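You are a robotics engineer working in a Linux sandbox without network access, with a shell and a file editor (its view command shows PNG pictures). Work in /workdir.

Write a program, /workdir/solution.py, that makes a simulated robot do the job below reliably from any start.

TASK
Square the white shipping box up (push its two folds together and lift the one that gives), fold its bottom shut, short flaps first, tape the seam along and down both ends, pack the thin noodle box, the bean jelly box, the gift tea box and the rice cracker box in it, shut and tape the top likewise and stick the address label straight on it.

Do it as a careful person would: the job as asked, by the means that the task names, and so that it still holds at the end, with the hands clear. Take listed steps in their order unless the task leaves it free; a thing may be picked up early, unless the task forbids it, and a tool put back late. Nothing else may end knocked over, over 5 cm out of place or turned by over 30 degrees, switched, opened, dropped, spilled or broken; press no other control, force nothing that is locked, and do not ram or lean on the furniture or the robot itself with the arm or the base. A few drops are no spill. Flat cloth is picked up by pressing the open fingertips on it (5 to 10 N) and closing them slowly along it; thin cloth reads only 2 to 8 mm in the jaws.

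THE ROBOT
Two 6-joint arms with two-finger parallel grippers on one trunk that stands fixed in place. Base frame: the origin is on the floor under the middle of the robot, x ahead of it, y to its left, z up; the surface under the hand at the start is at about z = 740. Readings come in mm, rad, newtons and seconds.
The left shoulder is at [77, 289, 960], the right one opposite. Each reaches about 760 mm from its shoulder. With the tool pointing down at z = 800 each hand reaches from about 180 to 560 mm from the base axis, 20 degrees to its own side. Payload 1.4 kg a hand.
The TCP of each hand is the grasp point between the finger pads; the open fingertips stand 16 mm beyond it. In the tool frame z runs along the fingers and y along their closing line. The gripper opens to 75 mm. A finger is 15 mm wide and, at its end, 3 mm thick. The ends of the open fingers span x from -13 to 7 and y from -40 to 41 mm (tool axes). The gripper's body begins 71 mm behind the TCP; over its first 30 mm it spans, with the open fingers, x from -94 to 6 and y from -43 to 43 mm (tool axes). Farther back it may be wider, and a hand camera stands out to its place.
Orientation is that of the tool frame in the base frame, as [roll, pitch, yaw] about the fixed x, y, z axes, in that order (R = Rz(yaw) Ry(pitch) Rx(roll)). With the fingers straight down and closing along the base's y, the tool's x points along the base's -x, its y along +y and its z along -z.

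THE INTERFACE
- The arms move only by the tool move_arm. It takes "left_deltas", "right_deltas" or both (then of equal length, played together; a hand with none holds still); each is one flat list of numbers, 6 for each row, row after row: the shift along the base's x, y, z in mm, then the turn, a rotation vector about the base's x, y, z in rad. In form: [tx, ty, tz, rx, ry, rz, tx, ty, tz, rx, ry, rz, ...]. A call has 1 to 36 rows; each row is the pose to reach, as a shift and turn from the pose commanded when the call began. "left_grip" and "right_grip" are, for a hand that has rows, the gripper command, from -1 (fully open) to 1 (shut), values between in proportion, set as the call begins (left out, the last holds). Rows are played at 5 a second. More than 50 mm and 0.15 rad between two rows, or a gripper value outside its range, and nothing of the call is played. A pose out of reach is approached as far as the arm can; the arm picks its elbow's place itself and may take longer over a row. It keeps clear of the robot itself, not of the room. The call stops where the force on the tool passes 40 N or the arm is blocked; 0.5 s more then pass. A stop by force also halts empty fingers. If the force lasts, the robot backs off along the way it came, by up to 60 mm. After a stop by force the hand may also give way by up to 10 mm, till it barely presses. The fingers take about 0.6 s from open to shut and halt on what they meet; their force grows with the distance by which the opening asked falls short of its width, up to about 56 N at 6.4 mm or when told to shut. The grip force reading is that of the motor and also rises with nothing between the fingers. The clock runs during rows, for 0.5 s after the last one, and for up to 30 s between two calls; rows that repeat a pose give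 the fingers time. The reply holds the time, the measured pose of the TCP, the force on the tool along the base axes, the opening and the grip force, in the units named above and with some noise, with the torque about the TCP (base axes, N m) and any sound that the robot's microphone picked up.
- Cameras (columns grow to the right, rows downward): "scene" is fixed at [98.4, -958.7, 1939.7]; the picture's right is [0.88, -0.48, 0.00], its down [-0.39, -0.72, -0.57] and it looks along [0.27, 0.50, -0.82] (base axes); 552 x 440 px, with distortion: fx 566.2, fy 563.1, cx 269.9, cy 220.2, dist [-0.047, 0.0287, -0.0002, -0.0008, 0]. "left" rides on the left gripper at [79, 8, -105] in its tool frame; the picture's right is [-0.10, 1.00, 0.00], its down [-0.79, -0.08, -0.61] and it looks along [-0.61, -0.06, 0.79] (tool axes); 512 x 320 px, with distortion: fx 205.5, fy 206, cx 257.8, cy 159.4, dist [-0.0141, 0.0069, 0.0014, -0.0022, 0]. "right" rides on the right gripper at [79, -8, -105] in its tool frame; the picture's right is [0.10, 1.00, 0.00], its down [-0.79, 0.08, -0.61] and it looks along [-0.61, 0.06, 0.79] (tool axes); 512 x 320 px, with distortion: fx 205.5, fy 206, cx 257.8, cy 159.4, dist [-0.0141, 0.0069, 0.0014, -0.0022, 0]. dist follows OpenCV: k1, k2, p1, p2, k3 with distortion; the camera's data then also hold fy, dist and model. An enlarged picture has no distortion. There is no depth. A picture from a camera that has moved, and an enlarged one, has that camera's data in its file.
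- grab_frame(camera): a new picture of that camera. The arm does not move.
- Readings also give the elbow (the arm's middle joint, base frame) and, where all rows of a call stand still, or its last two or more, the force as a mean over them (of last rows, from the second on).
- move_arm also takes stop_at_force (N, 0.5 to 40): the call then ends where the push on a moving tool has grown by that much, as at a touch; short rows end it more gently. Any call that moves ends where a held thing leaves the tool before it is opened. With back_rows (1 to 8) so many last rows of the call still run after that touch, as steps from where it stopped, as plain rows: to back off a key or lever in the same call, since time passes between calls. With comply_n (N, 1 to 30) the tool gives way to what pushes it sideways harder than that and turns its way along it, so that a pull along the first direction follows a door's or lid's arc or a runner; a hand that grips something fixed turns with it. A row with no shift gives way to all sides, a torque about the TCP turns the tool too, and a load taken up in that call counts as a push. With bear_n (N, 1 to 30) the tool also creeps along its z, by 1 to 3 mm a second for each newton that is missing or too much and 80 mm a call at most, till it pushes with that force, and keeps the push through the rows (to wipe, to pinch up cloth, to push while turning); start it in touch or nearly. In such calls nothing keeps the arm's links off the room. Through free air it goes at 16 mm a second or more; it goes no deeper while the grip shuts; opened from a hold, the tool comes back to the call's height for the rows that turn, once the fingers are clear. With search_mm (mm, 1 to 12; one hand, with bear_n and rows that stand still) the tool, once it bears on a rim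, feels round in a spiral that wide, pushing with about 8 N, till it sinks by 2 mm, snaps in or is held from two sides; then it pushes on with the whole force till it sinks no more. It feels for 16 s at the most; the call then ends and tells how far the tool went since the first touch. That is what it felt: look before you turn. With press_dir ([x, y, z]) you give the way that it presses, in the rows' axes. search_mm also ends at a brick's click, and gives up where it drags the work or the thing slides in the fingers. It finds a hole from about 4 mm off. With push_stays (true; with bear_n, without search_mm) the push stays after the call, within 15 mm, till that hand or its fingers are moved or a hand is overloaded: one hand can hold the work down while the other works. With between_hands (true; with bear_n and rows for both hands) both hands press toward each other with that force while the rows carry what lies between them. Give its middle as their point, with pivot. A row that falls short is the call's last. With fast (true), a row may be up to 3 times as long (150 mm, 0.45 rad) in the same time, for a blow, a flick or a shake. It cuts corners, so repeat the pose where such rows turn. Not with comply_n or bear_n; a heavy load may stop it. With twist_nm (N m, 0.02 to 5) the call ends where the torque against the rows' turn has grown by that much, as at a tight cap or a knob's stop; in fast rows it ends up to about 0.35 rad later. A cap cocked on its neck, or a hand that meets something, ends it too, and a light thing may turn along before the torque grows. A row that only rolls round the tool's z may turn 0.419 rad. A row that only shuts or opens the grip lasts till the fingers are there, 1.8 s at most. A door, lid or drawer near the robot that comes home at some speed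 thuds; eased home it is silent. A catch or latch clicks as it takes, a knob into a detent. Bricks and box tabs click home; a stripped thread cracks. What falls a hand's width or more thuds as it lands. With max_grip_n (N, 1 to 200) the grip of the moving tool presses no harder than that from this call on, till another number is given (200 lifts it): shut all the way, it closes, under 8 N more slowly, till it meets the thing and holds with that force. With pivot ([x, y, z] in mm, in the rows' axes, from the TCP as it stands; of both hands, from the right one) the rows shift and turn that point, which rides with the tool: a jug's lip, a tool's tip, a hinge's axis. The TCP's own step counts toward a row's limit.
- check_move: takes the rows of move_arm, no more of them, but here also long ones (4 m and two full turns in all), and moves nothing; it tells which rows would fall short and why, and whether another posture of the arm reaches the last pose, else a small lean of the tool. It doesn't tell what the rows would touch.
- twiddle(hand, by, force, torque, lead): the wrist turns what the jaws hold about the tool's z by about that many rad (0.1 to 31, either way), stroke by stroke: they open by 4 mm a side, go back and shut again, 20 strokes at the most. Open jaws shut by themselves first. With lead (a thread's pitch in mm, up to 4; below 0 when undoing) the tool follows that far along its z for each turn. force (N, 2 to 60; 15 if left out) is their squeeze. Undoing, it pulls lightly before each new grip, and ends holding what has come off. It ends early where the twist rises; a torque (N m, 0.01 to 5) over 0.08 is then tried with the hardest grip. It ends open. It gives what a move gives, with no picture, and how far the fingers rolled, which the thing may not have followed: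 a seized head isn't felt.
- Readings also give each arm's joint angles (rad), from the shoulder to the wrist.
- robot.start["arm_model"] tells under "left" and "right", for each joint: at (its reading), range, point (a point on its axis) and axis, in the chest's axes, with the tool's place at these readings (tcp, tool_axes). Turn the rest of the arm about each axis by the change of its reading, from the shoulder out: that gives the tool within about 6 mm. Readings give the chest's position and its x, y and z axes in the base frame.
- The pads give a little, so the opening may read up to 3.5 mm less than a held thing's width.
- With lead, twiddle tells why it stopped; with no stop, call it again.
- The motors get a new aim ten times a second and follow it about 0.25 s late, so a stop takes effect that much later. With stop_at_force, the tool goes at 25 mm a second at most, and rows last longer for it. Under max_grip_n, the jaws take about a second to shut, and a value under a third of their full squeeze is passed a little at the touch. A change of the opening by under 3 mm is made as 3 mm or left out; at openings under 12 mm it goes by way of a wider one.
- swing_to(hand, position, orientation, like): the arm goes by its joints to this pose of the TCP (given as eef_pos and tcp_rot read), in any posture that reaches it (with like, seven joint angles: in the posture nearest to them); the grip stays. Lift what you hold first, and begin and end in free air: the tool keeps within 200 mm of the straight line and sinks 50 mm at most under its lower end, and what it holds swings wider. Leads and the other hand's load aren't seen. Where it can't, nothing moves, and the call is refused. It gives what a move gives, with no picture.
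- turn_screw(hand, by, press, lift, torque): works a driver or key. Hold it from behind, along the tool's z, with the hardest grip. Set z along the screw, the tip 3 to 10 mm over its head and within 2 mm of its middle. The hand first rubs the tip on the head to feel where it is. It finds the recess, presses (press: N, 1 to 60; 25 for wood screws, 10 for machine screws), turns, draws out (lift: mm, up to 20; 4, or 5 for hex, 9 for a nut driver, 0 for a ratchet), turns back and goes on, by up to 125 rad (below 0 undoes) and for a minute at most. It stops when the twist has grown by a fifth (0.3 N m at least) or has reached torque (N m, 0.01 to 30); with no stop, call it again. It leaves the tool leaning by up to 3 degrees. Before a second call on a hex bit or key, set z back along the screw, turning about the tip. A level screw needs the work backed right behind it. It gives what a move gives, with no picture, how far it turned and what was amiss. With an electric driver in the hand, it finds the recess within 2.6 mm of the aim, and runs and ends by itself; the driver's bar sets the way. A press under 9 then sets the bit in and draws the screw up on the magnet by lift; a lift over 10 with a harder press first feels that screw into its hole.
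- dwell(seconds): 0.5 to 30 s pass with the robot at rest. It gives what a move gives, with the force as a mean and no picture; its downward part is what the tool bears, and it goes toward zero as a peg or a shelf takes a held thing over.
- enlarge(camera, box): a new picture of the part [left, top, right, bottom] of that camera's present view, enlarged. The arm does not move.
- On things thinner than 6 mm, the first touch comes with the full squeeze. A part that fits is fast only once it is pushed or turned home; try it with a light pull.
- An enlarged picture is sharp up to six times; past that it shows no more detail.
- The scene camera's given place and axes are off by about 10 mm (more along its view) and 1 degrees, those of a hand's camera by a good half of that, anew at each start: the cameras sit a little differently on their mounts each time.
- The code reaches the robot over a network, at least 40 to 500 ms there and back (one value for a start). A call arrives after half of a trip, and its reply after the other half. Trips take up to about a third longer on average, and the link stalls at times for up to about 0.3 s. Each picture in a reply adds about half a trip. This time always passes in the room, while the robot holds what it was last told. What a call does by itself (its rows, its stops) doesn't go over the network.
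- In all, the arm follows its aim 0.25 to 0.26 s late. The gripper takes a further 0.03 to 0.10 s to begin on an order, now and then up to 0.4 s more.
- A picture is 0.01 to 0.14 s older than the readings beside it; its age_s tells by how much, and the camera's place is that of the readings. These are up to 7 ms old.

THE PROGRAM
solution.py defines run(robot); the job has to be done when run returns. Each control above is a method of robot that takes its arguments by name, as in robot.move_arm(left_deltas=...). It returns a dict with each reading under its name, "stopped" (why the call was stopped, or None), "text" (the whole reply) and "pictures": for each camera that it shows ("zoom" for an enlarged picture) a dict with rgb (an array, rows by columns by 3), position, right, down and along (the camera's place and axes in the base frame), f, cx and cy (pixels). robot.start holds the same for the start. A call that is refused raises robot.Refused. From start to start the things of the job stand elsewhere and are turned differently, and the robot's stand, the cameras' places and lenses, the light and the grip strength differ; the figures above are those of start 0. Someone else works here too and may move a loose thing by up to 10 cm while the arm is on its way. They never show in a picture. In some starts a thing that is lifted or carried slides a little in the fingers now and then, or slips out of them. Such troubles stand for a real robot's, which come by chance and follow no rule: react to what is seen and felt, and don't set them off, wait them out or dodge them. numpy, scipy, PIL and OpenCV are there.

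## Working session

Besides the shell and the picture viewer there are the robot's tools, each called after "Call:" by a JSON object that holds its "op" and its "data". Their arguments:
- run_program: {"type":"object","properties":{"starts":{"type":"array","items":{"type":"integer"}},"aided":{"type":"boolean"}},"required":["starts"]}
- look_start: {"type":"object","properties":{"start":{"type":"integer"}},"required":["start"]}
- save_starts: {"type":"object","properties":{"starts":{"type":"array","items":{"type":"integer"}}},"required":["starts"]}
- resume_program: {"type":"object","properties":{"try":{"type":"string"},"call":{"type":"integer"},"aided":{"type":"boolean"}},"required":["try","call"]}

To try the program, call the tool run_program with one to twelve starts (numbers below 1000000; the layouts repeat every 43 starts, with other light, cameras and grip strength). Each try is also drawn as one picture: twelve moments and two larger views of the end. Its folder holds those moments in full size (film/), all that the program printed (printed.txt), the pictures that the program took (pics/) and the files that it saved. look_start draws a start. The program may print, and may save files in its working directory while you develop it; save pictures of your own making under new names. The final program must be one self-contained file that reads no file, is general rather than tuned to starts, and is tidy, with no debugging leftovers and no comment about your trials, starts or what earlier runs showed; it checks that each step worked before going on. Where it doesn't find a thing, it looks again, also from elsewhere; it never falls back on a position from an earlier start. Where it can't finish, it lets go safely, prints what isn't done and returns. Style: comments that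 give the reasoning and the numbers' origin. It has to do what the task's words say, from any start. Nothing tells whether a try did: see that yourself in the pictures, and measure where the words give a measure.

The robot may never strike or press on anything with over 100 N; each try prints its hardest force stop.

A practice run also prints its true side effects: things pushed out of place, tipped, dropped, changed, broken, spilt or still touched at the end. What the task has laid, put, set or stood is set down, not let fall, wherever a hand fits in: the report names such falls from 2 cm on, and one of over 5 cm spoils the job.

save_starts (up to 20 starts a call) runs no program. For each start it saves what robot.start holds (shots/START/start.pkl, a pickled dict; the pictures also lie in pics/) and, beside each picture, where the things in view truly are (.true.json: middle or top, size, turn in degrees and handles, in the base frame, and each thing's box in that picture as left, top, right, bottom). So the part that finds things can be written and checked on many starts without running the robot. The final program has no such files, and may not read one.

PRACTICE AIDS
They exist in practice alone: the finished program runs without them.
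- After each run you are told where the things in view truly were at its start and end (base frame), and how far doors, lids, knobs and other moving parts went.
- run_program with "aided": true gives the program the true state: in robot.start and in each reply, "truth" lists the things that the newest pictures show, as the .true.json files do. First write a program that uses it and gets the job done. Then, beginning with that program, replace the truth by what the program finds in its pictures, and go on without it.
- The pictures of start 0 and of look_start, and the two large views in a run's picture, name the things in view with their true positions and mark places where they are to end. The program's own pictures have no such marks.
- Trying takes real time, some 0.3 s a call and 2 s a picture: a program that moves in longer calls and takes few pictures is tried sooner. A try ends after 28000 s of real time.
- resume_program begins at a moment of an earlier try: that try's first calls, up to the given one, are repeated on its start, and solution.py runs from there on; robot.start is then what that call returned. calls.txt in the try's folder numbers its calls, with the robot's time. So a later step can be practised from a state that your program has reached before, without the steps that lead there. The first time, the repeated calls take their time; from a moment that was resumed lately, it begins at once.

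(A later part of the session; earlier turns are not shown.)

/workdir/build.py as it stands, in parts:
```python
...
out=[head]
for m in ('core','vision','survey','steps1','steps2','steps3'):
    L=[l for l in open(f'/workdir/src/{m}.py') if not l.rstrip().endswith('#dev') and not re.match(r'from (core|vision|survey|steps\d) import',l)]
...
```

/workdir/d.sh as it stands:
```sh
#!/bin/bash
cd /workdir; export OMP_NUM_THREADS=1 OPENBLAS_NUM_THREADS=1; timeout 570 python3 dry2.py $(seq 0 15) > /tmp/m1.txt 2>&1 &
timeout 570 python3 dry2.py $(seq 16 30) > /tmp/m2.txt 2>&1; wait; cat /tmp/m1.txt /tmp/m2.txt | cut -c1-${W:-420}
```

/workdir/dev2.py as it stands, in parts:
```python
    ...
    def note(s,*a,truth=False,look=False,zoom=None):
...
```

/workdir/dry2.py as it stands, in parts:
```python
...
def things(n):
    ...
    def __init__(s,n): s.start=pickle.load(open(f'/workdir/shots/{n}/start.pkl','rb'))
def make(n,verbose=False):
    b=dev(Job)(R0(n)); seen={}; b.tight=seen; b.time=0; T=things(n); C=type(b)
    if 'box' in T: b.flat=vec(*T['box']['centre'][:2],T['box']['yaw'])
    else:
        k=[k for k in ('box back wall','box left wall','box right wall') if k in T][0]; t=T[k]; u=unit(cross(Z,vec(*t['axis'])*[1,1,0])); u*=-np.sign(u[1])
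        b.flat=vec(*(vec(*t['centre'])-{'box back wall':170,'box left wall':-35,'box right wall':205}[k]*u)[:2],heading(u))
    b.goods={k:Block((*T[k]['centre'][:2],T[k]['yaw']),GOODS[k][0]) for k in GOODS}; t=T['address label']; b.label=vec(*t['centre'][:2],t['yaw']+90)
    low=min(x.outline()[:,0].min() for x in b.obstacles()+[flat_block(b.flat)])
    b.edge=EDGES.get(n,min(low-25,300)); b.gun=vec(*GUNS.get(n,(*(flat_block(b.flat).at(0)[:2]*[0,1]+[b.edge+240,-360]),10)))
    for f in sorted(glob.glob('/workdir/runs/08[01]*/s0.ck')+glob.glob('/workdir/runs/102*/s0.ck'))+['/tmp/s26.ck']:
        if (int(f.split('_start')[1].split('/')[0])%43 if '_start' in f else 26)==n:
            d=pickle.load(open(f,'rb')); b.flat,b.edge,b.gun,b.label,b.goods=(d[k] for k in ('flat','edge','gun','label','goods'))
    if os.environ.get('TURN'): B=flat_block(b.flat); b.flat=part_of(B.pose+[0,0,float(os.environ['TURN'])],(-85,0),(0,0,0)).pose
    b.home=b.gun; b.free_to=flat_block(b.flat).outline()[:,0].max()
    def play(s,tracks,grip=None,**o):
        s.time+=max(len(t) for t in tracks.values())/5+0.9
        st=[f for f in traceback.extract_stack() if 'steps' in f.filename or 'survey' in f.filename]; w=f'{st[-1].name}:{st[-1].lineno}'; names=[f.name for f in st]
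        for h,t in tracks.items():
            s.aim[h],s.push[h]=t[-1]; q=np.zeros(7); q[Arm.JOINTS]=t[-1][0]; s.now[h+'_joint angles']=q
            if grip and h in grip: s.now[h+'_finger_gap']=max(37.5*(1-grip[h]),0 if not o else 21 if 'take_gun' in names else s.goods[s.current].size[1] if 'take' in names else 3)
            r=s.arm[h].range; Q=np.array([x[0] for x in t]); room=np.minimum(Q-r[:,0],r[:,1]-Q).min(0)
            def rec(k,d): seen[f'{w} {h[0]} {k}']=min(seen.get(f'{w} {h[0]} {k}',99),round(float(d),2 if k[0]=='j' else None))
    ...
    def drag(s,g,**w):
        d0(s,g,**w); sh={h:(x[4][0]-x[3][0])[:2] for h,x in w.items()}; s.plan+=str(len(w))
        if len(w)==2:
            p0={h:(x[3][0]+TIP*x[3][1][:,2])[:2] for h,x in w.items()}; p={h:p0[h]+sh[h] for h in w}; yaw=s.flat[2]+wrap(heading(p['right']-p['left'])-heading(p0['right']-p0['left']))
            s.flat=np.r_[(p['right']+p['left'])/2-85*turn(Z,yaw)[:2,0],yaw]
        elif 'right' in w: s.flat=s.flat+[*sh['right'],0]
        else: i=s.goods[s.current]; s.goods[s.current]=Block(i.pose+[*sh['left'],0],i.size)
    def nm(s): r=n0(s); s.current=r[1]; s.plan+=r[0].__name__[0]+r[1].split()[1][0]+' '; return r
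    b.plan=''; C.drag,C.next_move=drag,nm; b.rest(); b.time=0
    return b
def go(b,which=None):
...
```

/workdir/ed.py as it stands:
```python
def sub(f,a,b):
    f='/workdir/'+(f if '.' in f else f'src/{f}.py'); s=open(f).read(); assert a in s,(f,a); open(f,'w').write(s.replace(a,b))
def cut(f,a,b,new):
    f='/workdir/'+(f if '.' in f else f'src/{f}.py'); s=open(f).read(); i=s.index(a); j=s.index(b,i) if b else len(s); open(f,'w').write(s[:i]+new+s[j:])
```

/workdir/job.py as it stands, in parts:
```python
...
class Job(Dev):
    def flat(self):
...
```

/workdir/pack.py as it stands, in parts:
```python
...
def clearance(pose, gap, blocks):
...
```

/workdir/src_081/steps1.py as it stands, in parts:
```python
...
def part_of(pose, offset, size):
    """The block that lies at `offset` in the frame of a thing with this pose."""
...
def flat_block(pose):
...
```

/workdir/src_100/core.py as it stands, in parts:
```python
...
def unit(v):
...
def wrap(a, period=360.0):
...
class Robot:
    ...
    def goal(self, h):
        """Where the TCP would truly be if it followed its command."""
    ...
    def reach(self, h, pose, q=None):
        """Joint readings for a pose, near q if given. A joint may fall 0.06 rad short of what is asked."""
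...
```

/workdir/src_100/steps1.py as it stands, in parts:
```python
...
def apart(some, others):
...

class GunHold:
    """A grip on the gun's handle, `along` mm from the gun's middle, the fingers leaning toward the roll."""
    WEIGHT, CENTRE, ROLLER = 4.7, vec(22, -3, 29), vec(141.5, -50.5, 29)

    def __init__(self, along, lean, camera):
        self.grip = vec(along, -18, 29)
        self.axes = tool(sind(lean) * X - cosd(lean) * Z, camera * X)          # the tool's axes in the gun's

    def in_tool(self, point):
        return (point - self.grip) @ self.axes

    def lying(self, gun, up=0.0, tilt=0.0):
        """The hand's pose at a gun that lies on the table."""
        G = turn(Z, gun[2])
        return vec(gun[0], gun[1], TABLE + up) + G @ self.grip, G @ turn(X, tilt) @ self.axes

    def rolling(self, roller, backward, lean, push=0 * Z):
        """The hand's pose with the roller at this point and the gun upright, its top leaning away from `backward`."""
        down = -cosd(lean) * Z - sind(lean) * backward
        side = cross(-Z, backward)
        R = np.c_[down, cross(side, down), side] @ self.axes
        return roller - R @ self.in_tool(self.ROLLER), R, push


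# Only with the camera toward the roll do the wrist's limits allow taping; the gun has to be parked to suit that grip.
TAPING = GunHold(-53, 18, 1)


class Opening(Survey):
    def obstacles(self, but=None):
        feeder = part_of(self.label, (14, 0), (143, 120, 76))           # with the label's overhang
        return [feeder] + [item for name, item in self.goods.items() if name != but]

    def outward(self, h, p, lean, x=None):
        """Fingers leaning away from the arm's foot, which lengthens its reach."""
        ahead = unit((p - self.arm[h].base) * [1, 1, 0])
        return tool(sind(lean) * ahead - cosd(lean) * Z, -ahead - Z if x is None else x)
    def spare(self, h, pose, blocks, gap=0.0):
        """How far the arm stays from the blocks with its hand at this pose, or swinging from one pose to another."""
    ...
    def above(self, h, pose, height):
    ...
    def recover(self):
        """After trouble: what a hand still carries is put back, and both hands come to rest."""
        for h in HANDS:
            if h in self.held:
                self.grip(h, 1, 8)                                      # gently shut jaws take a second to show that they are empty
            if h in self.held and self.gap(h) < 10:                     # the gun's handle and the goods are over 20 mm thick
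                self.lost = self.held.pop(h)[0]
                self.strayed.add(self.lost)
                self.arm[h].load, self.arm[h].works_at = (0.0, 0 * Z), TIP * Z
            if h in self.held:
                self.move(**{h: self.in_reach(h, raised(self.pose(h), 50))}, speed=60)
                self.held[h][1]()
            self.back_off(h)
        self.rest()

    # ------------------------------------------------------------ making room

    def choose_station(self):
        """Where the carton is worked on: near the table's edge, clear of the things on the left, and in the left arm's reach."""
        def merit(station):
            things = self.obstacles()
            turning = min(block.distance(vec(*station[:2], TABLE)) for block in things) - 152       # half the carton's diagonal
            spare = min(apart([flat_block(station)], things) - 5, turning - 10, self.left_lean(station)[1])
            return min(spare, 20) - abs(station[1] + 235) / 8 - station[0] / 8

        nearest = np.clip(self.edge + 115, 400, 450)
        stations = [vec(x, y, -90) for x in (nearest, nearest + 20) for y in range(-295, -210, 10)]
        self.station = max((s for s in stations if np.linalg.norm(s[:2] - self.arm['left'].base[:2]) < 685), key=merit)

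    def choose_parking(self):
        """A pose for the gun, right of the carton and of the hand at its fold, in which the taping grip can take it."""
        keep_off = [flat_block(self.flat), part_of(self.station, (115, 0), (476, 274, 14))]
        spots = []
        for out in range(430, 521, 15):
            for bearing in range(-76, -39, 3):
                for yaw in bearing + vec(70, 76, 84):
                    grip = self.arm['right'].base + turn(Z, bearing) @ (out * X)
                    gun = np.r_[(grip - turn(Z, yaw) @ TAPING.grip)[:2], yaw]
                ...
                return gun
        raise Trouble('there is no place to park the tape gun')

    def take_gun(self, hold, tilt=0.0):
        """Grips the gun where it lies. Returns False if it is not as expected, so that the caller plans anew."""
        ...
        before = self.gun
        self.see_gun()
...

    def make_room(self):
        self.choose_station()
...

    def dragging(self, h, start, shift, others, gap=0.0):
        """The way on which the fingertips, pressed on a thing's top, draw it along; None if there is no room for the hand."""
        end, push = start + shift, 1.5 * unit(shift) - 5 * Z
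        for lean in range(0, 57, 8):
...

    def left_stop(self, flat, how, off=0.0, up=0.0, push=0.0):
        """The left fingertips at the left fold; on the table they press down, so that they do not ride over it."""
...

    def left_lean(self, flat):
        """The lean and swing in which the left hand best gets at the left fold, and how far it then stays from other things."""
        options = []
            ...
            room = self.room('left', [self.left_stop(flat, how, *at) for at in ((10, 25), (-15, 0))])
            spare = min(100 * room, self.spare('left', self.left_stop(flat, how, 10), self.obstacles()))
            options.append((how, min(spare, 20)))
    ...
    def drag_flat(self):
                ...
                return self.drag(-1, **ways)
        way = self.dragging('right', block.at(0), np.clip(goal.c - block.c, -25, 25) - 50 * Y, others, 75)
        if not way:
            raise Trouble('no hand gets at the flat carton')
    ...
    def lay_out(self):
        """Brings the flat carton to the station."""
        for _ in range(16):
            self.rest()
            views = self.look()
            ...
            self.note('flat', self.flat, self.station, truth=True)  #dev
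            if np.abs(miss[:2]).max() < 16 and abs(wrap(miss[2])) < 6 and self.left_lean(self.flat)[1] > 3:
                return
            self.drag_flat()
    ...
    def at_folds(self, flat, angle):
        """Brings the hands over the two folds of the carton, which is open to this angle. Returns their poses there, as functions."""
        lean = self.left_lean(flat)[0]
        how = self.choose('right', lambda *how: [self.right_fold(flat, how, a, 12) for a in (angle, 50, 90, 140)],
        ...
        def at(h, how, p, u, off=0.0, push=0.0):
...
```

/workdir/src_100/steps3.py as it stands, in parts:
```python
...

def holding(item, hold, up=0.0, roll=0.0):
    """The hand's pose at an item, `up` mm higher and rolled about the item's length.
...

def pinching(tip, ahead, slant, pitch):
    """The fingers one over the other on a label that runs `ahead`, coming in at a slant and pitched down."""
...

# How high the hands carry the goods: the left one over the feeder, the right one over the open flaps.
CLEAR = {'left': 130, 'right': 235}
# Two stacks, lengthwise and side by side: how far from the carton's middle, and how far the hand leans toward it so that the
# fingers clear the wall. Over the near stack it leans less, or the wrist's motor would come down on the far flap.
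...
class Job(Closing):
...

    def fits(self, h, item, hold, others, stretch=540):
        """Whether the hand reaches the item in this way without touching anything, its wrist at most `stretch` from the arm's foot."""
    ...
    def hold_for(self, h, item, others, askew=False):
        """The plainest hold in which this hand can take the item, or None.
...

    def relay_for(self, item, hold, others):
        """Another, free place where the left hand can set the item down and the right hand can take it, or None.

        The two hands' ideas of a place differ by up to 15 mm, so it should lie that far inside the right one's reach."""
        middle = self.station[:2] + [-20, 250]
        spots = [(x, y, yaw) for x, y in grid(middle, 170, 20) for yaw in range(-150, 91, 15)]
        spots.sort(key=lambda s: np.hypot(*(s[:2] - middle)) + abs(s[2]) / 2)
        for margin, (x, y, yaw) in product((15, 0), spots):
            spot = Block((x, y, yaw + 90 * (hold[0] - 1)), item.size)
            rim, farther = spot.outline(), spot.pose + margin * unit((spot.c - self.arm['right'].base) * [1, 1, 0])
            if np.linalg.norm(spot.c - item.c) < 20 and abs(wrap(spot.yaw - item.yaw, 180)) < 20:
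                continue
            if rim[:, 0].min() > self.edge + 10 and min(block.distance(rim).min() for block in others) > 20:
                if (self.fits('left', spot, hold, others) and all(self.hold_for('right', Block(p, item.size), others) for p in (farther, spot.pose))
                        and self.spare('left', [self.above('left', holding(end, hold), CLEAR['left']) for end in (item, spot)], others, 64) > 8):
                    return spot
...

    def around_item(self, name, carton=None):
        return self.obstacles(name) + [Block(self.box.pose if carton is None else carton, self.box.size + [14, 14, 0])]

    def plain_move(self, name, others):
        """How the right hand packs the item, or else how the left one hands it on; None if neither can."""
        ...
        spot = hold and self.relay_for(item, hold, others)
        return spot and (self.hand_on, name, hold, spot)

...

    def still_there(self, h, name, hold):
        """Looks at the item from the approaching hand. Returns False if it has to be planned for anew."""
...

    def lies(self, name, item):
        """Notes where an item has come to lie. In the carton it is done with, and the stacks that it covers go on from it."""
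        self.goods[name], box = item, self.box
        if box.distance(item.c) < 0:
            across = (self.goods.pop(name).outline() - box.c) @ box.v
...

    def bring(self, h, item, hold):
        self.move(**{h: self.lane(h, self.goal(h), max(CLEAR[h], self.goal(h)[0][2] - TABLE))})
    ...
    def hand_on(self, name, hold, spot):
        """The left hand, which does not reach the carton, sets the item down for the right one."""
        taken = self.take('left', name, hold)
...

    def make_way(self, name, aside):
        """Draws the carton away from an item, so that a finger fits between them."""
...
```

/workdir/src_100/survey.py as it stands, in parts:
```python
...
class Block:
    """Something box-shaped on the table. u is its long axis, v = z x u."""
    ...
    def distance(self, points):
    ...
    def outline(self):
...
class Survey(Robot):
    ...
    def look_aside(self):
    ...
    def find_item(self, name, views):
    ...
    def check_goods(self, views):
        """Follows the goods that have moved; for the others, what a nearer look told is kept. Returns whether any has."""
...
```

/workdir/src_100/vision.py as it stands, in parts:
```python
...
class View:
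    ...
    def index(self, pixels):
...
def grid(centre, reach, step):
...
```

```bash
cd /workdir && python3 - <<'E'
import re
s1=open('src/steps1.py').read(); s3=open('src/steps3.py').read()
def take(s,a,b):
    i=s.index(a); j=s.index(b,i); return s[:i]+s[j:], s[i:j]
# ---- pieces of steps3 that move down
s3,funcs=take(s3,'def holding(','def pinching(')
s3,clear=take(s3,'# How high the hands carry the goods','# Two stacks')
s3,fits=take(s3,'    def fits(','    def relay_for(')
s3,relay=take(s3,'    def relay_for(','    def plain_move(')
s3,still=take(s3,'    def still_there(','    def lies(')
s3,bring=take(s3,'    def bring(','    def make_way(')
s3=s3.replace('''    def plain_move(''','''    def relay_for(self, item, hold, others):
        """A place where the left hand can set the item down and the right hand can take it, or None.

        The two hands' ideas of a place differ by up to 15 mm, so it should lie that far inside the right one's reach."""
        def in_right_reach(spot):
            farther = spot.pose + margin * unit((spot.c - self.arm['right'].base) * [1, 1, 0])
            return all(self.hold_for('right', Block(pose, item.size), others) for pose in (farther, spot.pose))

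        for margin in (15, 0):
            spot = self.free_spot(item, hold, others, self.station[:2] + [-20, 250], in_right_reach)
            if spot:
                return spot
        return None

    def plain_move(''',1)
s3=s3.replace('return spot and (self.hand_on, name, hold, spot)','return spot and (self.hand_on, name, hold, spot)')
# ---- steps1 splits
i=s1.index('    # ------------------------------------------------------------ making room')
head,rest=s1[:i],s1[i:]
rest,station=take(rest,'    def choose_station(','    def choose_parking(')
rest,parking=take(rest,'    def choose_parking(','    def take_gun(')
rest,gun=take(rest,'    def take_gun(','    def make_room(')
rest,drag=take(rest,'    def dragging(','    def left_stop(')
head=head.replace('class GunHold:',funcs+'class GunHold:').replace('TAPING = GunHold(-53, 18, 1)\n','TAPING = GunHold(-53, 18, 1)\n'+clear).replace('class Opening(Survey):','class Handling(Survey):')
goods=fits+'''    def free_spot(self, item, hold, others, middle, suits):
        """Another place that suits, as near to `middle` as may be, where the left hand can set the item down; or None."""
        spots = [(x, y, yaw) for x, y in grid(middle, 170, 20) for yaw in range(-150, 91, 15)]
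        for x, y, yaw in sorted(spots, key=lambda s: np.hypot(*(s[:2] - middle)) + abs(s[2]) / 2):
            spot = Block((x, y, yaw + 90 * (hold[0] - 1)), item.size)
            rim = spot.outline()
            if np.linalg.norm(spot.c - item.c) < 20 and abs(wrap(spot.yaw - item.yaw, 180)) < 20:
                continue
            if rim[:, 0].min() > self.edge + 10 and min(block.distance(rim).min() for block in others) > 20:
                if (self.fits('left', spot, hold, others) and suits(spot)
                        and self.spare('left', [self.above('left', holding(end, hold), CLEAR['left']) for end in (item, spot)], others, 64) > 8):
                    return spot
        return None

'''+still+'''    def lies(self, name, item):
        self.goods[name] = item

'''+bring
s3=s3.replace('''    def plain_move(''','''    def around_item(self, name, carton=None):
        return self.obstacles(name) + [Block(self.box.pose if carton is None else carton, self.box.size + [14, 14, 0])]

    def plain_move(''',1)
bar=lambda t:'    # '+'-'*60+' '+t+'\n\n'
s0=head+drag+bar('the tape gun')+gun+bar('the goods')+goods
s0=s0.replace('''"""The left hand, which does not reach the carton, sets the item down for the right one."""''','''"""The left hand, which does not reach into the carton, sets the item down elsewhere. Returns whether it has."""''')
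open('src/steps0.py','w').write(s0.rstrip('\n')+'\n')
station='''    def clearance(self, station, things):
        """How far these things stay from the carton, flat or turning, and from the left hand at its fold; 20 mm are plenty."""
        turning = min(thing.distance(vec(*station[:2], TABLE)) for thing in things) - 152           # half the carton's diagonal
        return min(apart([flat_block(station)], things) - 5, turning - 10, self.left_lean(station, things)[1])

    def best_station(self, things):
        """Where the carton is best worked on: near the table's edge, clear of these things, and in the left arm's reach."""
        nearest = np.clip(self.edge + 115, 400, 450)
        stations = [vec(x, y, -90) for x in (nearest, nearest + 20) for y in range(-295, -210, 10)]
        return max((s for s in stations if np.linalg.norm(s[:2] - self.arm['left'].base[:2]) < 685),
                   key=lambda s: self.clearance(s, things) - abs(s[1] + 235) / 8 - s[0] / 8)

    def clearing(self, station):
        """Which of the goods near this station the left hand can set aside, in which hold and where to; or None."""
        needed = part_of(station, (10, 0), (566, 330, 14))              # the flat carton, and 150 mm for the left hand
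        for name, item in sorted(self.goods.items(), key=lambda good: apart([good[1]], [flat_block(station)])):
            others = self.obstacles(name) + [flat_block(self.flat)]
            hold = apart([item], [needed]) < 0 and self.hold_for('left', item, others)
            spot = hold and self.free_spot(item, hold, others, vec(400, 150), lambda spot: apart([spot], [needed]) > 0)
            if spot:
                return name, hold, spot
        return None

    def choose_station(self):
        """Settles on the working place. The feeder has to stay where it is, but goods that leave no room are set aside."""
        feeder = self.obstacles()[:1]
        wanted = self.best_station(feeder)
        for _ in range(8):
            if self.lost in self.goods:
                self.goods[self.lost], self.lost = self.find_item(self.lost, self.look_aside()), None
            self.station = self.best_station(self.obstacles())
            cramped = self.clearance(self.station, self.obstacles()) < min(8, self.clearance(wanted, feeder) - 3)
            move = cramped and self.clearing(wanted)
            self.note('station', self.station, self.clearance(self.station, self.obstacles()), move and (move[0], move[1], move[2].pose))  #dev
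            if not move:
                return
            if not self.hand_on(*move):
                self.check_goods(self.look_aside())

'''
rest=rest.replace('    def make_room(',station+parking+'    def make_room(')
open('src/steps1.py','w').write('from steps0 import *\n\n\nclass Opening(Handling):\n'+rest)
open('src/steps3.py','w').write(s3)
from ed import *
sub('steps1','def left_lean(self, flat):','def left_lean(self, flat, things):')
sub('steps1','and how far it then stays from other things.','and how far it then stays from these things.')
sub('steps1',"self.spare('left', self.left_stop(flat, how, 10), self.obstacles())","self.spare('left', self.left_stop(flat, how, 10), things)")
sub('steps1',"lean = self.left_lean(flat)[0]","lean = self.left_lean(flat, self.obstacles())[0]")
sub('steps1',"""            if np.abs(miss[:2]).max() < 16 and abs(wrap(miss[2])) < 6 and self.left_lean(self.flat)[1] > 3:
""","""            has, may_have = (self.left_lean(place, self.obstacles())[1] for place in (self.flat, self.station))
            if np.abs(miss[:2]).max() < 16 and abs(wrap(miss[2])) < 6 and has > min(3, may_have - 5):
""")
sub('steps1',"""        way = self.dragging('right', block.at(0), np.clip(goal.c - block.c, -25, 25) - 50 * Y, others, 75)
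""","""        shift = np.clip(place.c - 50 * Y - block.c, -50, 50)           # nearer, and away from what hinders the left hand
        way = np.linalg.norm(shift) > 10 and self.dragging('right', block.at(0), shift, others, 75)
""")
sub('steps0',"1.5 * unit(shift) - 5 * Z","1.5 * shift / max(np.linalg.norm(shift), 1) - 5 * Z")
sub('build.py',"'survey','steps1'","'survey','steps0','steps1'")
E
cat src/steps0.py | sed -n 1,140p; sed -n 1,30p src/steps3.py
```

```text
from survey import *

LONG, WIDE = 240.0, 170.0           # the carton between its creases; the card adds 3.5 mm all round
SIDE = {'left': -1, 'right': 1}


def gun_blocks(pose):
    return [part_of(pose, (-90, -18), (128, 22, 45)), part_of(pose, (38, 9), (100, 100, 58)), part_of(pose, (110, -25), (88, 75, 58))]


def halfway(gun, target):
    """The gun is turned late on its way, so that its nose first gets clear of what it lay beside."""
    return np.r_[(gun[:2] + target[:2]) / 2, gun[2] + wrap(target[2] - gun[2]) / 5]


def apart(some, others):
    return min(min(a.distance(b.outline()).min(), b.distance(a.outline()).min()) for a in some for b in others)


def poking(toward, lean, swing=0.0):
    """Fingers leaning `lean` degrees, their tips' edge level, pointing `toward` but turned `swing` degrees away from the robot."""
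    away = cross(Z, toward) * np.sign(cross(Z, toward)[0])
    ahead = cosd(swing) * toward + sind(swing) * away
    return tool(sind(lean) * ahead - cosd(lean) * Z, sind(swing) * toward - cosd(swing) * away)


# The outline of the shut fingers: points on their four edges, from the tip up (tool axes).
SHUT_FINGERS = np.array([(x, s * (3 + 0.33 * d), -d) for d in range(0, 50, 2) for s in (-1, 1)
                         for x in (6, -np.interp(d, [0, 24, 38, 52], [7, 22, 33, 50]))])


def against(p, n, R, edge):
    """The pose in which the shut fingers, their tip as high as p, touch a wall over p; it faces n and ends at the height `edge`."""
    points = SHUT_FINGERS @ R.T
    points = points[points[:, 2] <= edge - p[2]]
    depth = points @ n
    return by_tip(p - points[depth < depth.min() + 1].mean(0) * [1, 1, 0], R)


def raised(pose, by):
    return pose[0] + by * Z, pose[1]


def holding(item, hold, up=0.0, roll=0.0):
    """The hand's pose at an item, `up` mm higher and rolled about the item's length.

    hold: which way along the item the hand faces, its lean along and its tilt across it, its skew to it, and the tips' offset."""
    way, lean, tilt, skew, offset = hold
    ahead, (_, width, height) = way * item.u, item.size
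    tips = max(height - 20, 8 + (width / 2 + 4) * abs(sind(tilt))) * Z + offset * ahead
    rolled = turn(item.u, roll)
    return by_tip(item.c + (up + width / 2 * abs(sind(roll))) * Z + rolled @ tips,
                  rolled @ turn(Z, skew) @ turn(item.u, tilt) @ tool(sind(lean) * ahead - cosd(lean) * Z, -ahead))


def width_in(item, hold):
    """How wide the item is between the fingers, which are 15 mm broad."""
    return (item.size[1] + 15 * abs(sind(hold[3]))) / cosd(hold[3])


def jaws(gap):
    """The gripper command for this opening."""
    return max(-1, 1 - gap / 37.5)


class GunHold:
    """A grip on the gun's handle, `along` mm from the gun's middle, the fingers leaning toward the roll."""
    WEIGHT, CENTRE, ROLLER = 4.7, vec(22, -3, 29), vec(141.5, -50.5, 29)

    def __init__(self, along, lean, camera):
        self.grip = vec(along, -18, 29)
        self.axes = tool(sind(lean) * X - cosd(lean) * Z, camera * X)          # the tool's axes in the gun's

    def in_tool(self, point):
        return (point - self.grip) @ self.axes

    def lying(self, gun, up=0.0, tilt=0.0):
        """The hand's pose at a gun that lies on the table."""
        G = turn(Z, gun[2])
        return vec(gun[0], gun[1], TABLE + up) + G @ self.grip, G @ turn(X, tilt) @ self.axes

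    def rolling(self, roller, backward, lean, push=0 * Z):
        """The hand's pose with the roller at this point and the gun upright, its top leaning away from `backward`."""
        down = -cosd(lean) * Z - sind(lean) * backward
        side = cross(-Z, backward)
        R = np.c_[down, cross(side, down), side] @ self.axes
        return roller - R @ self.in_tool(self.ROLLER), R, push


# Only with the camera toward the roll do the wrist's limits allow taping; the gun has to be parked to suit that grip.
TAPING = GunHold(-53, 18, 1)
# How high the hands carry the goods: the left one over the feeder, the right one over the open flaps.
CLEAR = {'left': 130, 'right': 235}


class Handling(Survey):
    def obstacles(self, but=None):
        feeder = part_of(self.label, (14, 0), (143, 120, 76))           # with the label's overhang
        return [feeder] + [item for name, item in self.goods.items() if name != but]

    def outward(self, h, p, lean, x=None):
        """Fingers leaning away from the arm's foot, which lengthens its reach."""
        ahead = unit((p - self.arm[h].base) * [1, 1, 0])
        return tool(sind(lean) * ahead - cosd(lean) * Z, -ahead - Z if x is None else x)

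    def spare(self, h, pose, blocks, gap=0.0):
        """How far the arm stays from the blocks with its hand at this pose, or swinging from one pose to another."""
        ends = [self.arm[h].posture(end)[0] for end in (pose if isinstance(pose, list) else [pose])]
        balls = np.vstack([part for q in np.linspace(ends[0], ends[-1], 8 * len(ends) - 7) for part in self.arm[h].parts(q, gap)[:7]])
        return min((block.distance(balls[:, :3]) - balls[:, 3]).min() for block in blocks)

    def in_reach(self, h, pose):
        """A pose in free air, shifted toward the arm's foot or away from it as far as its reach demands."""
        inward = unit((self.arm[h].base - pose[0]) * [1, 1, 0])
        inward *= 1 if np.hypot(*(pose[0] + pose[1] @ WRIST - self.arm[h].base)[:2]) > 330 else -1
        options = []
        for by in range(0, 200, 10):
            shifted = pose[0] + by * inward, pose[1]
            room = min(self.room(h, [shifted]), 0.1)
            options.append((room - by / 2000, shifted))                 # a shift that gains next to nothing is not made
            if room == 0.1:
                break
        return max(options, key=lambda option: option[0])[1]

    def above(self, h, pose, height):
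        return self.in_reach(h, raised(pose, TABLE + height - pose[0][2]))

    def lane(self, h, pose, height):
        """The way straight up from a pose to this height, bent toward the arm's foot only where its reach demands."""
        return [self.above(h, pose, z) for z in np.linspace(pose[0][2] - TABLE, height, 5)[1:]]

    def back_off(self, h):
        """From wherever it is, the hand lets go, draws back along its fingers and rises over the things near it."""
        if np.abs(self.joints(h) - np.radians(WATCH[h])).max() < 0.2:
            return
        p, R = self.pose(h)
        if h == 'right' or self.slant is None:
            self.move(**{h: (p, R)}, hold=3, grip={h: max(-1, 1 - (self.gap(h) + 12) / 37.5)}, max_grip_n=200)
        back = self.in_reach(h, (p - 45 * R[:, 2], R))
        crosses = self.box and (self.box.distance(p) < 120 or SIDE[h] * (p[1] - self.box.c[1]) > 0)
from steps2 import *


def pinching(tip, ahead, slant, pitch):
    """The fingers one over the other on a label that runs `ahead`, coming in at a slant and pitched down."""
    along = turn(Z, slant) @ ahead
    return by_tip(tip, turn(cross(Z, ahead), pitch) @ tool(along, cross(Z, along)))


# Two stacks, lengthwise and side by side: how far from the carton's middle, and how far the hand leans toward it so that the
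# fingers clear the wall. Over the near stack it leans less, or the wrist's motor would come down on the far flap.
STACKS = {'far': (35, 10), 'near': (-31, -5)}
FLOOR = 7.0                         # two layers of card
BESIDE = 42.0                       # the label's middle from the seam: 76 mm wide, it fits on one flap


class Job(Closing):
    def __init__(self, robot):
        super().__init__(robot)
        self.stacks = dict.fromkeys(STACKS, FLOOR)                      # how high the carton is filled on either side
        self.attempts = dict.fromkeys(GOODS, 0)
        self.aside = np.zeros(3)                                        # how far from the station the carton is packed
        self.label_laid = False

    # ------------------------------------------------------------ packing

    def relay_for(self, item, hold, others):
        """A place where the left hand can set the item down and the right hand can take it, or None.

        The two hands' ideas of a place differ by up to 15 mm, so it should lie that far inside the right one's reach."""
```

```bash
cd /workdir && python3 - <<'E'
from ed import *
sub('steps3',"        if box.distance(item.c) < 0:","        if box and box.distance(item.c) < 0:")
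sub('steps1',"""        for _ in range(16):
            self.rest()""","""        for attempt in range(16):
            self.rest()""")
sub('steps1',"has > min(3, may_have - 5):","has > min(3, may_have - 5, 9 - attempt):")
sub('dry2.py',"    b.plan=''; C.drag","""    c0=C.clearing
    def cl(s,*a):
        r=c0(s,*a)
        if r: s.current=r[0]; s.plan+='C'+r[0].split()[1][0]+' '
        return r
    C.clearing=cl
    b.plan=''; C.drag""")
sub('dry2.py',"def make(n,verbose=False):\n","""def make(n,verbose=False):
    seed,n=n,n%43
""")
sub('dry2.py',"    b.home=b.gun; b.free_to","""    if seed>=43:        # a made-up layout: this one, shifted as a whole, with a little scatter
        rng=np.random.default_rng(seed); d=vec(rng.uniform(144,322)-b.edge,rng.uniform(-315,-150 if seed%2 else -60)-b.flat[1],0)
        d[1]=max(d[1],-75-b.label[1]); d[0]=min(d[0],700-b.label[0],555-b.flat[0])
        b.edge+=d[0]; b.flat=b.flat+d; b.gun=b.gun+d; b.label=b.label+d; b.goods={k:Block(v.pose+d,v.size) for k,v in b.goods.items()}
        for k,v in list(b.goods.items()):
            new=Block(v.pose+[*rng.normal(0,25,2),rng.normal(0,25)],v.size)
            if apart([new],b.obstacles(k)+[flat_block(b.flat)])>20 and new.outline()[:,0].min()>b.edge+15: b.goods[k]=new
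    b.home=b.gun; b.free_to""")
open('d.sh','w').write('''#!/bin/bash
# d.sh [from to]
cd /workdir; export OMP_NUM_THREADS=1 OPENBLAS_NUM_THREADS=1; A=${1:-0}; B=${2:-42}
timeout ${T:-570} python3 dry2.py $(seq $A 2 $B) > /tmp/m1.txt 2>&1 &
timeout ${T:-570} python3 dry2.py $(seq $((A+1)) 2 $B) > /tmp/m2.txt 2>&1; wait; cat /tmp/m1.txt /tmp/m2.txt | sort -n | cut -c1-${W:-420}
''')
E
python3 dry2.py 32 36 40 v 2>&1 | grep -v "brown\|strip\|long flap\|bent\|pressed\|straighten\|crease\|span\|gripped\|packed\|hanging\|band\|label\|gun\|bridge\|over\|pinch\|top" | cut -c1-600
```

```text
   station [ 400. -285.  -90.] -6.456830801014007 ('bean jelly box', (-1, np.float64(0.0), np.float64(0.0), np.float64(-0.0), np.float64(0.0)), array([ 340.,   70., -180.]))
   station [ 400. -285.  -90.] 5.672861911455982 False
   flat [ 363.2 -294.3  -78.1] [ 400. -285.  -90.]
   two 1 175 [ 400. -370.  -90.]
   flat [ 400. -285.  -90.] [ 400. -285.  -90.]
   hand_on thin noodle box (1, np.float64(24.0), np.float64(-0.0), np.float64(-0.0), np.float64(0.0)) [240. -75. -90.]
   put_in thin noodle box (-1, np.float64(0.0), np.float64(0.0), np.float64(-0.0), np.float64(0.0))
   put_in bean jelly box (-1, np.float64(0.0), np.float64(-0.0), np.float64(0.0), np.float64(0.0))
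   put_in gift tea box (1, np.float64(0.0), np.float64(0.0), np.float64(0.0), np.float64(0.0))
   hand_on rice cracker box (-1, np.float64(0.0), np.float64(-0.0), np.float64(0.0), np.float64(0.0)) [ 380.  -35. -180.]
   put_in rice cracker box (-1, np.float64(0.0), np.float64(-0.0), np.float64(0.0), np.float64(0.0))
   station [ 400. -235.  -90.] -1.749505689809041 ('bean jelly box', (1, np.float64(0.0), np.float64(-0.0), np.float64(-0.0), np.float64(0.0)), array([380., 230.,  15.]))
   station [ 400. -235.  -90.] 1.9927603035333448 False
   flat [ 373.9 -228.8  -92.2] [ 400. -235.  -90.]
   two 1 175 [ 400. -320.  -90.]
   flat [ 400. -235.  -90.] [ 400. -235.  -90.]
   put_in gift tea box (-1, np.float64(0.0), np.float64(-0.0), np.float64(0.0), np.float64(0.0))
   hand_on thin noodle box (-1, np.float64(12.0), np.float64(-0.0), np.float64(0.0), np.float64(0.0)) [ 360.   15. -195.]
   put_in thin noodle box (1, np.float64(-0.0), np.float64(-0.0), np.float64(0.0), np.float64(-0.0))
   hand_on bean jelly box (1, np.float64(0.0), np.float64(-0.0), np.float64(-0.0), np.float64(0.0)) [340.  15.   0.]
   put_in bean jelly box (1, np.float64(0.0), np.float64(0.0), np.float64(0.0), np.float64(0.0))
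   put_in rice cracker box (1, np.float64(0.0), np.float64(0.0), np.float64(0.0), np.float64(0.0))
   station [ 433. -265.  -90.] -43.48069439888593 ('gift tea box', (1, np.float64(-12.0), np.float64(-7.0), np.float64(0.0), np.float64(-0.0)), array([380., 230.,   0.]))
   station [ 433. -235.  -90.] 19.28025556988659 False
   flat [ 549.  -303.3  -83.8] [ 433. -235.  -90.]
   two 1 175 [ 433. -320.  -90.]
   flat [ 433. -235.  -90.] [ 433. -235.  -90.]
   hand_on thin noodle box (-1, np.float64(0.0), np.float64(-0.0), np.float64(0.0), np.float64(0.0)) [ 473.   55. -255.]
   put_in thin noodle box (-1, np.float64(-0.0), np.float64(-0.0), np.float64(-0.0), np.float64(12.0))
   hand_on bean jelly box (1, np.float64(0.0), np.float64(-0.0), np.float64(-0.0), np.float64(0.0)) [473.  55. -75.]
   put_in bean jelly box (1, np.float64(-0.0), np.float64(0.0), np.float64(-0.0), np.float64(12.0))
   put_in rice cracker box (1, np.float64(0.0), np.float64(-0.0), np.float64(-0.0), np.float64(0.0))
   hand_on gift tea box (1, np.float64(0.0), np.float64(-0.0), np.float64(-0.0), np.float64(0.0)) [413.  15.   0.]
   put_in gift tea box (1, np.float64(0.0), np.float64(0.0), np.float64(0.0), np.float64(0.0))
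40 ok 1277 [ 453. -235.  -90.] [ 354.4 -715.4    9. ] Ct 2hn pn hj pj pc ht pt  drag:171 l table -4 (26s)
```

```bash
cd /workdir; cat > t_x.py <<'E'
import sys; sys.path.insert(0,'/workdir')
from dry2 import *
for n,st in ((36,(380,-275)),(36,(400,-275)),(32,(380,-305)),(32,(380,-295)),(36,(370,-275))):
    b=make(n); type(b).best_station=lambda s,t:vec(*st,-90)
    r=go(b); print(n,st,r,b.parking,b.plan,'; '.join(f'{k} {v}' for k,v in b.tight.items()))
E
python3 t_x.py
```

```text
36 (380, -275) ok [ 248.3 -724.8   -3. ] 2pj hn pn pt pc  tumble:241 l feeder 1; hang_label:224 r ARM 44; hang_label:226 l ARM 44; lay_label:256 l ARM 45; lay_label:258 r ARM 49; lay_label:259 r ARM 46; lay_label:260 l ARM 52; lay_label:262 l ARM 43; lay_label:263 l ARM 50
36 (400, -275) ok [ 248.3 -724.8   -3. ] 2pj hn pn pt pc  crack_open:160 l feeder 1; crack_open:171 l feeder 0; crack_open:173 l feeder 0; crack_open:174 l feeder 0; crack_open:178 l feeder 0; bend_over:190 l feeder 0; bend_over:191 l feeder 0; bend_over:192 l feeder 1; square_again:215 l feeder 1; square_again:216 l feeder 1; tumble:241 l feeder -2; tumble:242 l feeder -2; lay_label:258 r ARM 60; lay_label:259 r ARM 56; lay_label:262 l ARM 52; lay_label:263 l ARM 58
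32 (380, -305) ok [ 257.1 -753.3   -3. ] Cj 2hn pn pj pt hc pc  hang_label:224 r ARM 25; hang_label:226 l ARM 25; lay_label:256 l ARM 27; lay_label:258 r ARM 33; lay_label:259 r ARM 30; lay_label:260 l ARM 36; lay_label:262 l ARM 22; lay_label:263 l ARM 29
32 (380, -295) ok [ 280.6 -742.3    0. ] Cj 2hn pn pj pt hc pc  hang_label:224 r ARM 31; hang_label:226 l ARM 31; lay_label:256 l ARM 33; lay_label:258 r ARM 38; lay_label:259 r ARM 35; lay_label:260 l ARM 41; lay_label:262 l ARM 29; lay_label:263 l ARM 35
36 (370, -275) ok [ 248.3 -724.8   -3. ] 2pj hn pn pt pc  tumble:241 l feeder 1
```

```bash
cd /workdir && ./d.sh
```

```text
0 ok 1222 [ 400. -245.  -90.] [ 291.8 -702.9    3. ] 2hn pn pj pt hc pc   (8s)
1 ok 1283 [ 400. -235.  -90.] [ 312.6 -690.     6. ] 2hn pn hj pj ht pt hc pc   (8s)
2 ok 1270 [ 400. -235.  -90.] [ 312.6 -689.9    6. ] 2hn pn hj pj ht pt hc pc   (8s)
3 ok 1243 [ 400. -235.  -90.] [ 312.5 -690.1    6. ] 2hn pn pj ht pt hc pc   (8s)
4 ok 1219 [ 426. -285.  -90.] [ 309.2 -744.2    3. ] 2hn pn hj pj pt pc  lay_label:262 l ARM 59 (8s)
5 ok 1301 [ 400. -255.  -90.] [ 297.8 -716.5    3. ] 2pj ht pt hc pc tn hn pn  let_go:348 l noodle -8; let_go:352 l noodle 1 (8s)
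6 ok 1280 [ 400. -235.  -90.] [ 312.4 -689.9    6. ] 2hn pn hj pj ht pt hc pc   (8s)
7 ok 1219 [ 405. -275.  -90.] [ 303.5 -730.2    3. ] 2pj hn pn ht pt pc  shift_gun:241 r j3 0.0; lay_label:259 r ARM 58; lay_label:262 l ARM 54; lay_label:263 l ARM 60 (10s)
8 ok 1195 [ 400. -255.  -90.] [ 270.2 -714.3    0. ] 2pj hn pn pt pc   (10s)
9 ok 1256 [ 400. -265.  -90.] [ 297.7 -716.3    3. ] 2hn pn pj ht pt hc pc  lay_label:262 l ARM 58 (9s)
10 ok 1248 [ 400. -255.  -90.] [ 270.1 -714.2    0. ] 2hn pn pj ht pt hc pc   (8s)
11 ok 1227 [ 400. -275.  -90.] [ 248.5 -724.6   -3. ] 2hn pn pj pt hc pc  lay_label:258 r ARM 60; lay_label:259 r ARM 55; lay_label:262 l ARM 52; lay_label:263 l ARM 58 (8s)
12 ok 1240 [ 400. -235.  -90.] [ 312.5 -690.     6. ] 2hn pn pj ht pt hc pc   (8s)
13 ok 1258 [ 400. -255.  -90.] [ 270.4 -714.2    0. ] 2hn pn hj pj pt hc pc   (8s)
14 ok 1247 [ 432. -265.  -90.] [ 332.2 -730.4    6. ] 2hn pn pj ht pt hc pc   (8s)
15 ok 1279 [ 400. -235.  -90.] [ 312.5 -690.2    6. ] 2hn pn hj pj ht pt hc pc   (8s)
16 ok 1284 [ 438. -235.  -90.] [ 319.  -703.7    6. ] 2hn pn hj pj ht pt hc pc   (8s)
17 ok 1245 [ 413. -235.  -90.] [ 312.5 -690.     6. ] 2pj hn pn ht pt hc pc   (9s)
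18 ok 1276 [ 400. -235.  -90.] [ 312.5 -690.     6. ] 2hn pn hj pj ht pt hc pc   (8s)
19 ok 1320 [ 411.9 -235.   -90. ] [ 312.6 -690.1    6. ] 2hn pn ht pt hc pc tj hj pj  let_go:348 l jelly -7.31; let_go:352 l jelly 2.77; let_go:353 l jelly 2.68 (9s)
20 ok 1243 [ 400. -245.  -90.] [ 291.6 -702.7    3. ] 2pj ht pt hc hn pn pc   (8s)
21 ok 1248 [ 432. -235.  -90.] [ 312.5 -690.1    6. ] 2pt hn pn hj pj hc pc   (13s)
22 ok 1252 [ 402. -235.  -90.] [ 312.6 -690.1    6. ] 2hn pn hj pj pt hc pc   (8s)
23 ok 1250 [ 400. -235.  -90.] [ 312.7 -690.1    6. ] 2hn pn hj pj pt hc pc  tumble:241 l feeder 0 (10s)
24 ok 1232 [ 420. -275.  -90.] [ 248.4 -724.7   -3. ] 2hn pn pj pt hc pc  tumble:241 l feeder 1 (11s)
25 ok 1244 [ 400. -235.  -90.] [ 312.3 -690.     6. ] 2hn pn pj ht pt hc pc   (8s)
26 ok 1276 [ 400. -255.  -90.] [ 270.2 -714.3    0. ] 2222pj hn pn ht pt pc   (10s)
27 ok 1293 [ 420. -275.  -90.] [ 303.4 -730.1    3. ] 2hn pn pt hc pc dj 1hj pj   (9s)
28 ok 1271 [ 400. -235.  -90.] [ 312.6 -690.     6. ] 2hn pn ht hj pj pt hc pc   (8s)
29 ok 1277 [ 400. -235.  -90.] [ 312.3 -690.1    6. ] 2hn pn hj pj ht pt hc pc   (8s)
30 ok 1331 [ 453. -265.  -90.] [ 332.  -730.7    6. ] 2hj pj ht pt hc pc tn hn pn  let_go:348 l noodle -8; let_go:352 l noodle 2 (9s)
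31 ok 1217 [ 400. -235.  -90.] [ 312.6 -690.1    6. ] 2pj hn pn pt hc pc   (9s)
32 ok 1257 [ 400. -285.  -90.] [ 225.9 -733.9   -6. ] Cj 2hn pn pj pt hc pc  tumble:241 l feeder -2; tumble:242 l feeder -2; lay_label:258 r ARM 55; lay_label:259 r ARM 50; lay_label:260 l ARM 59; lay_label:262 l ARM 46; lay_label:263 l ARM 51 (10s)
33 ok 1228 [ 400. -275.  -90.] [ 275.4 -728.4    0. ] 2hn pn pj ht pt pc  lay_label:258 r ARM 60; lay_label:259 r ARM 56; lay_label:262 l ARM 52; lay_label:263 l ARM 58 (9s)
34 ok 1319 [ 435. -235.  -90.] [ 319.  -703.6    6. ] 2hj pj ht pt hc pc tn hn pn  let_go:348 l noodle -17 (9s)
35 ok 1276 [ 430.8 -235.   -90. ] [ 312.5 -690.1    6. ] 2hn pn hj pj ht pt hc pc   (9s)
36 ok 1245 [ 400. -235.  -90.] [ 312.4 -690.1    6. ] Cj 2pt hn pn hj pj pc  crack_open:171 l feeder 2; crack_open:173 l feeder 2; crack_open:174 l feeder 3; crack_open:178 l feeder 3; bend_over:190 l feeder 3; bend_over:191 l feeder 3; square_again:216 l feeder 3; tumble:241 l feeder -8; tumble:242 l feeder -8; tumble:244 l feeder 2 (15s)
37 ok 1249 [ 400. -235.  -90.] [ 312.5 -689.9    6. ] 2hj pj pt hn pn hc pc   (11s)
38 ok 1288 [ 400. -235.  -90.] [ 312.3 -689.9    6. ] 2hn pn pj ht pt tc hc pc  let_go:348 l cracker -14; let_go:352 l cracker -1; let_go:353 l cracker 2 (8s)
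39 ok 1292 [ 400. -235.  -90.] [ 312.6 -690.     6. ] 2pj ht pt hc pc tn hn pn  let_go:348 l noodle -21; let_go:352 l noodle 0; let_go:353 l noodle 3 (8s)
40 ok 1277 [ 453. -235.  -90.] [ 354.4 -715.4    9. ] Ct 2hn pn hj pj pc ht pt  drag:171 l table -4 (26s)
41 ok 1253 [ 400. -235.  -90.] [ 312.5 -689.9    6. ] 2hn pn hj pj pt hc pc   (8s)
42 ok 1255 [ 400. -275.  -90.] [ 248.6 -724.6   -3. ] 2hj hn pn pj pt hc pc  lay_label:258 r ARM 60; lay_label:259 r ARM 55; lay_label:262 l ARM 52; lay_label:263 l ARM 58 (11s)
```

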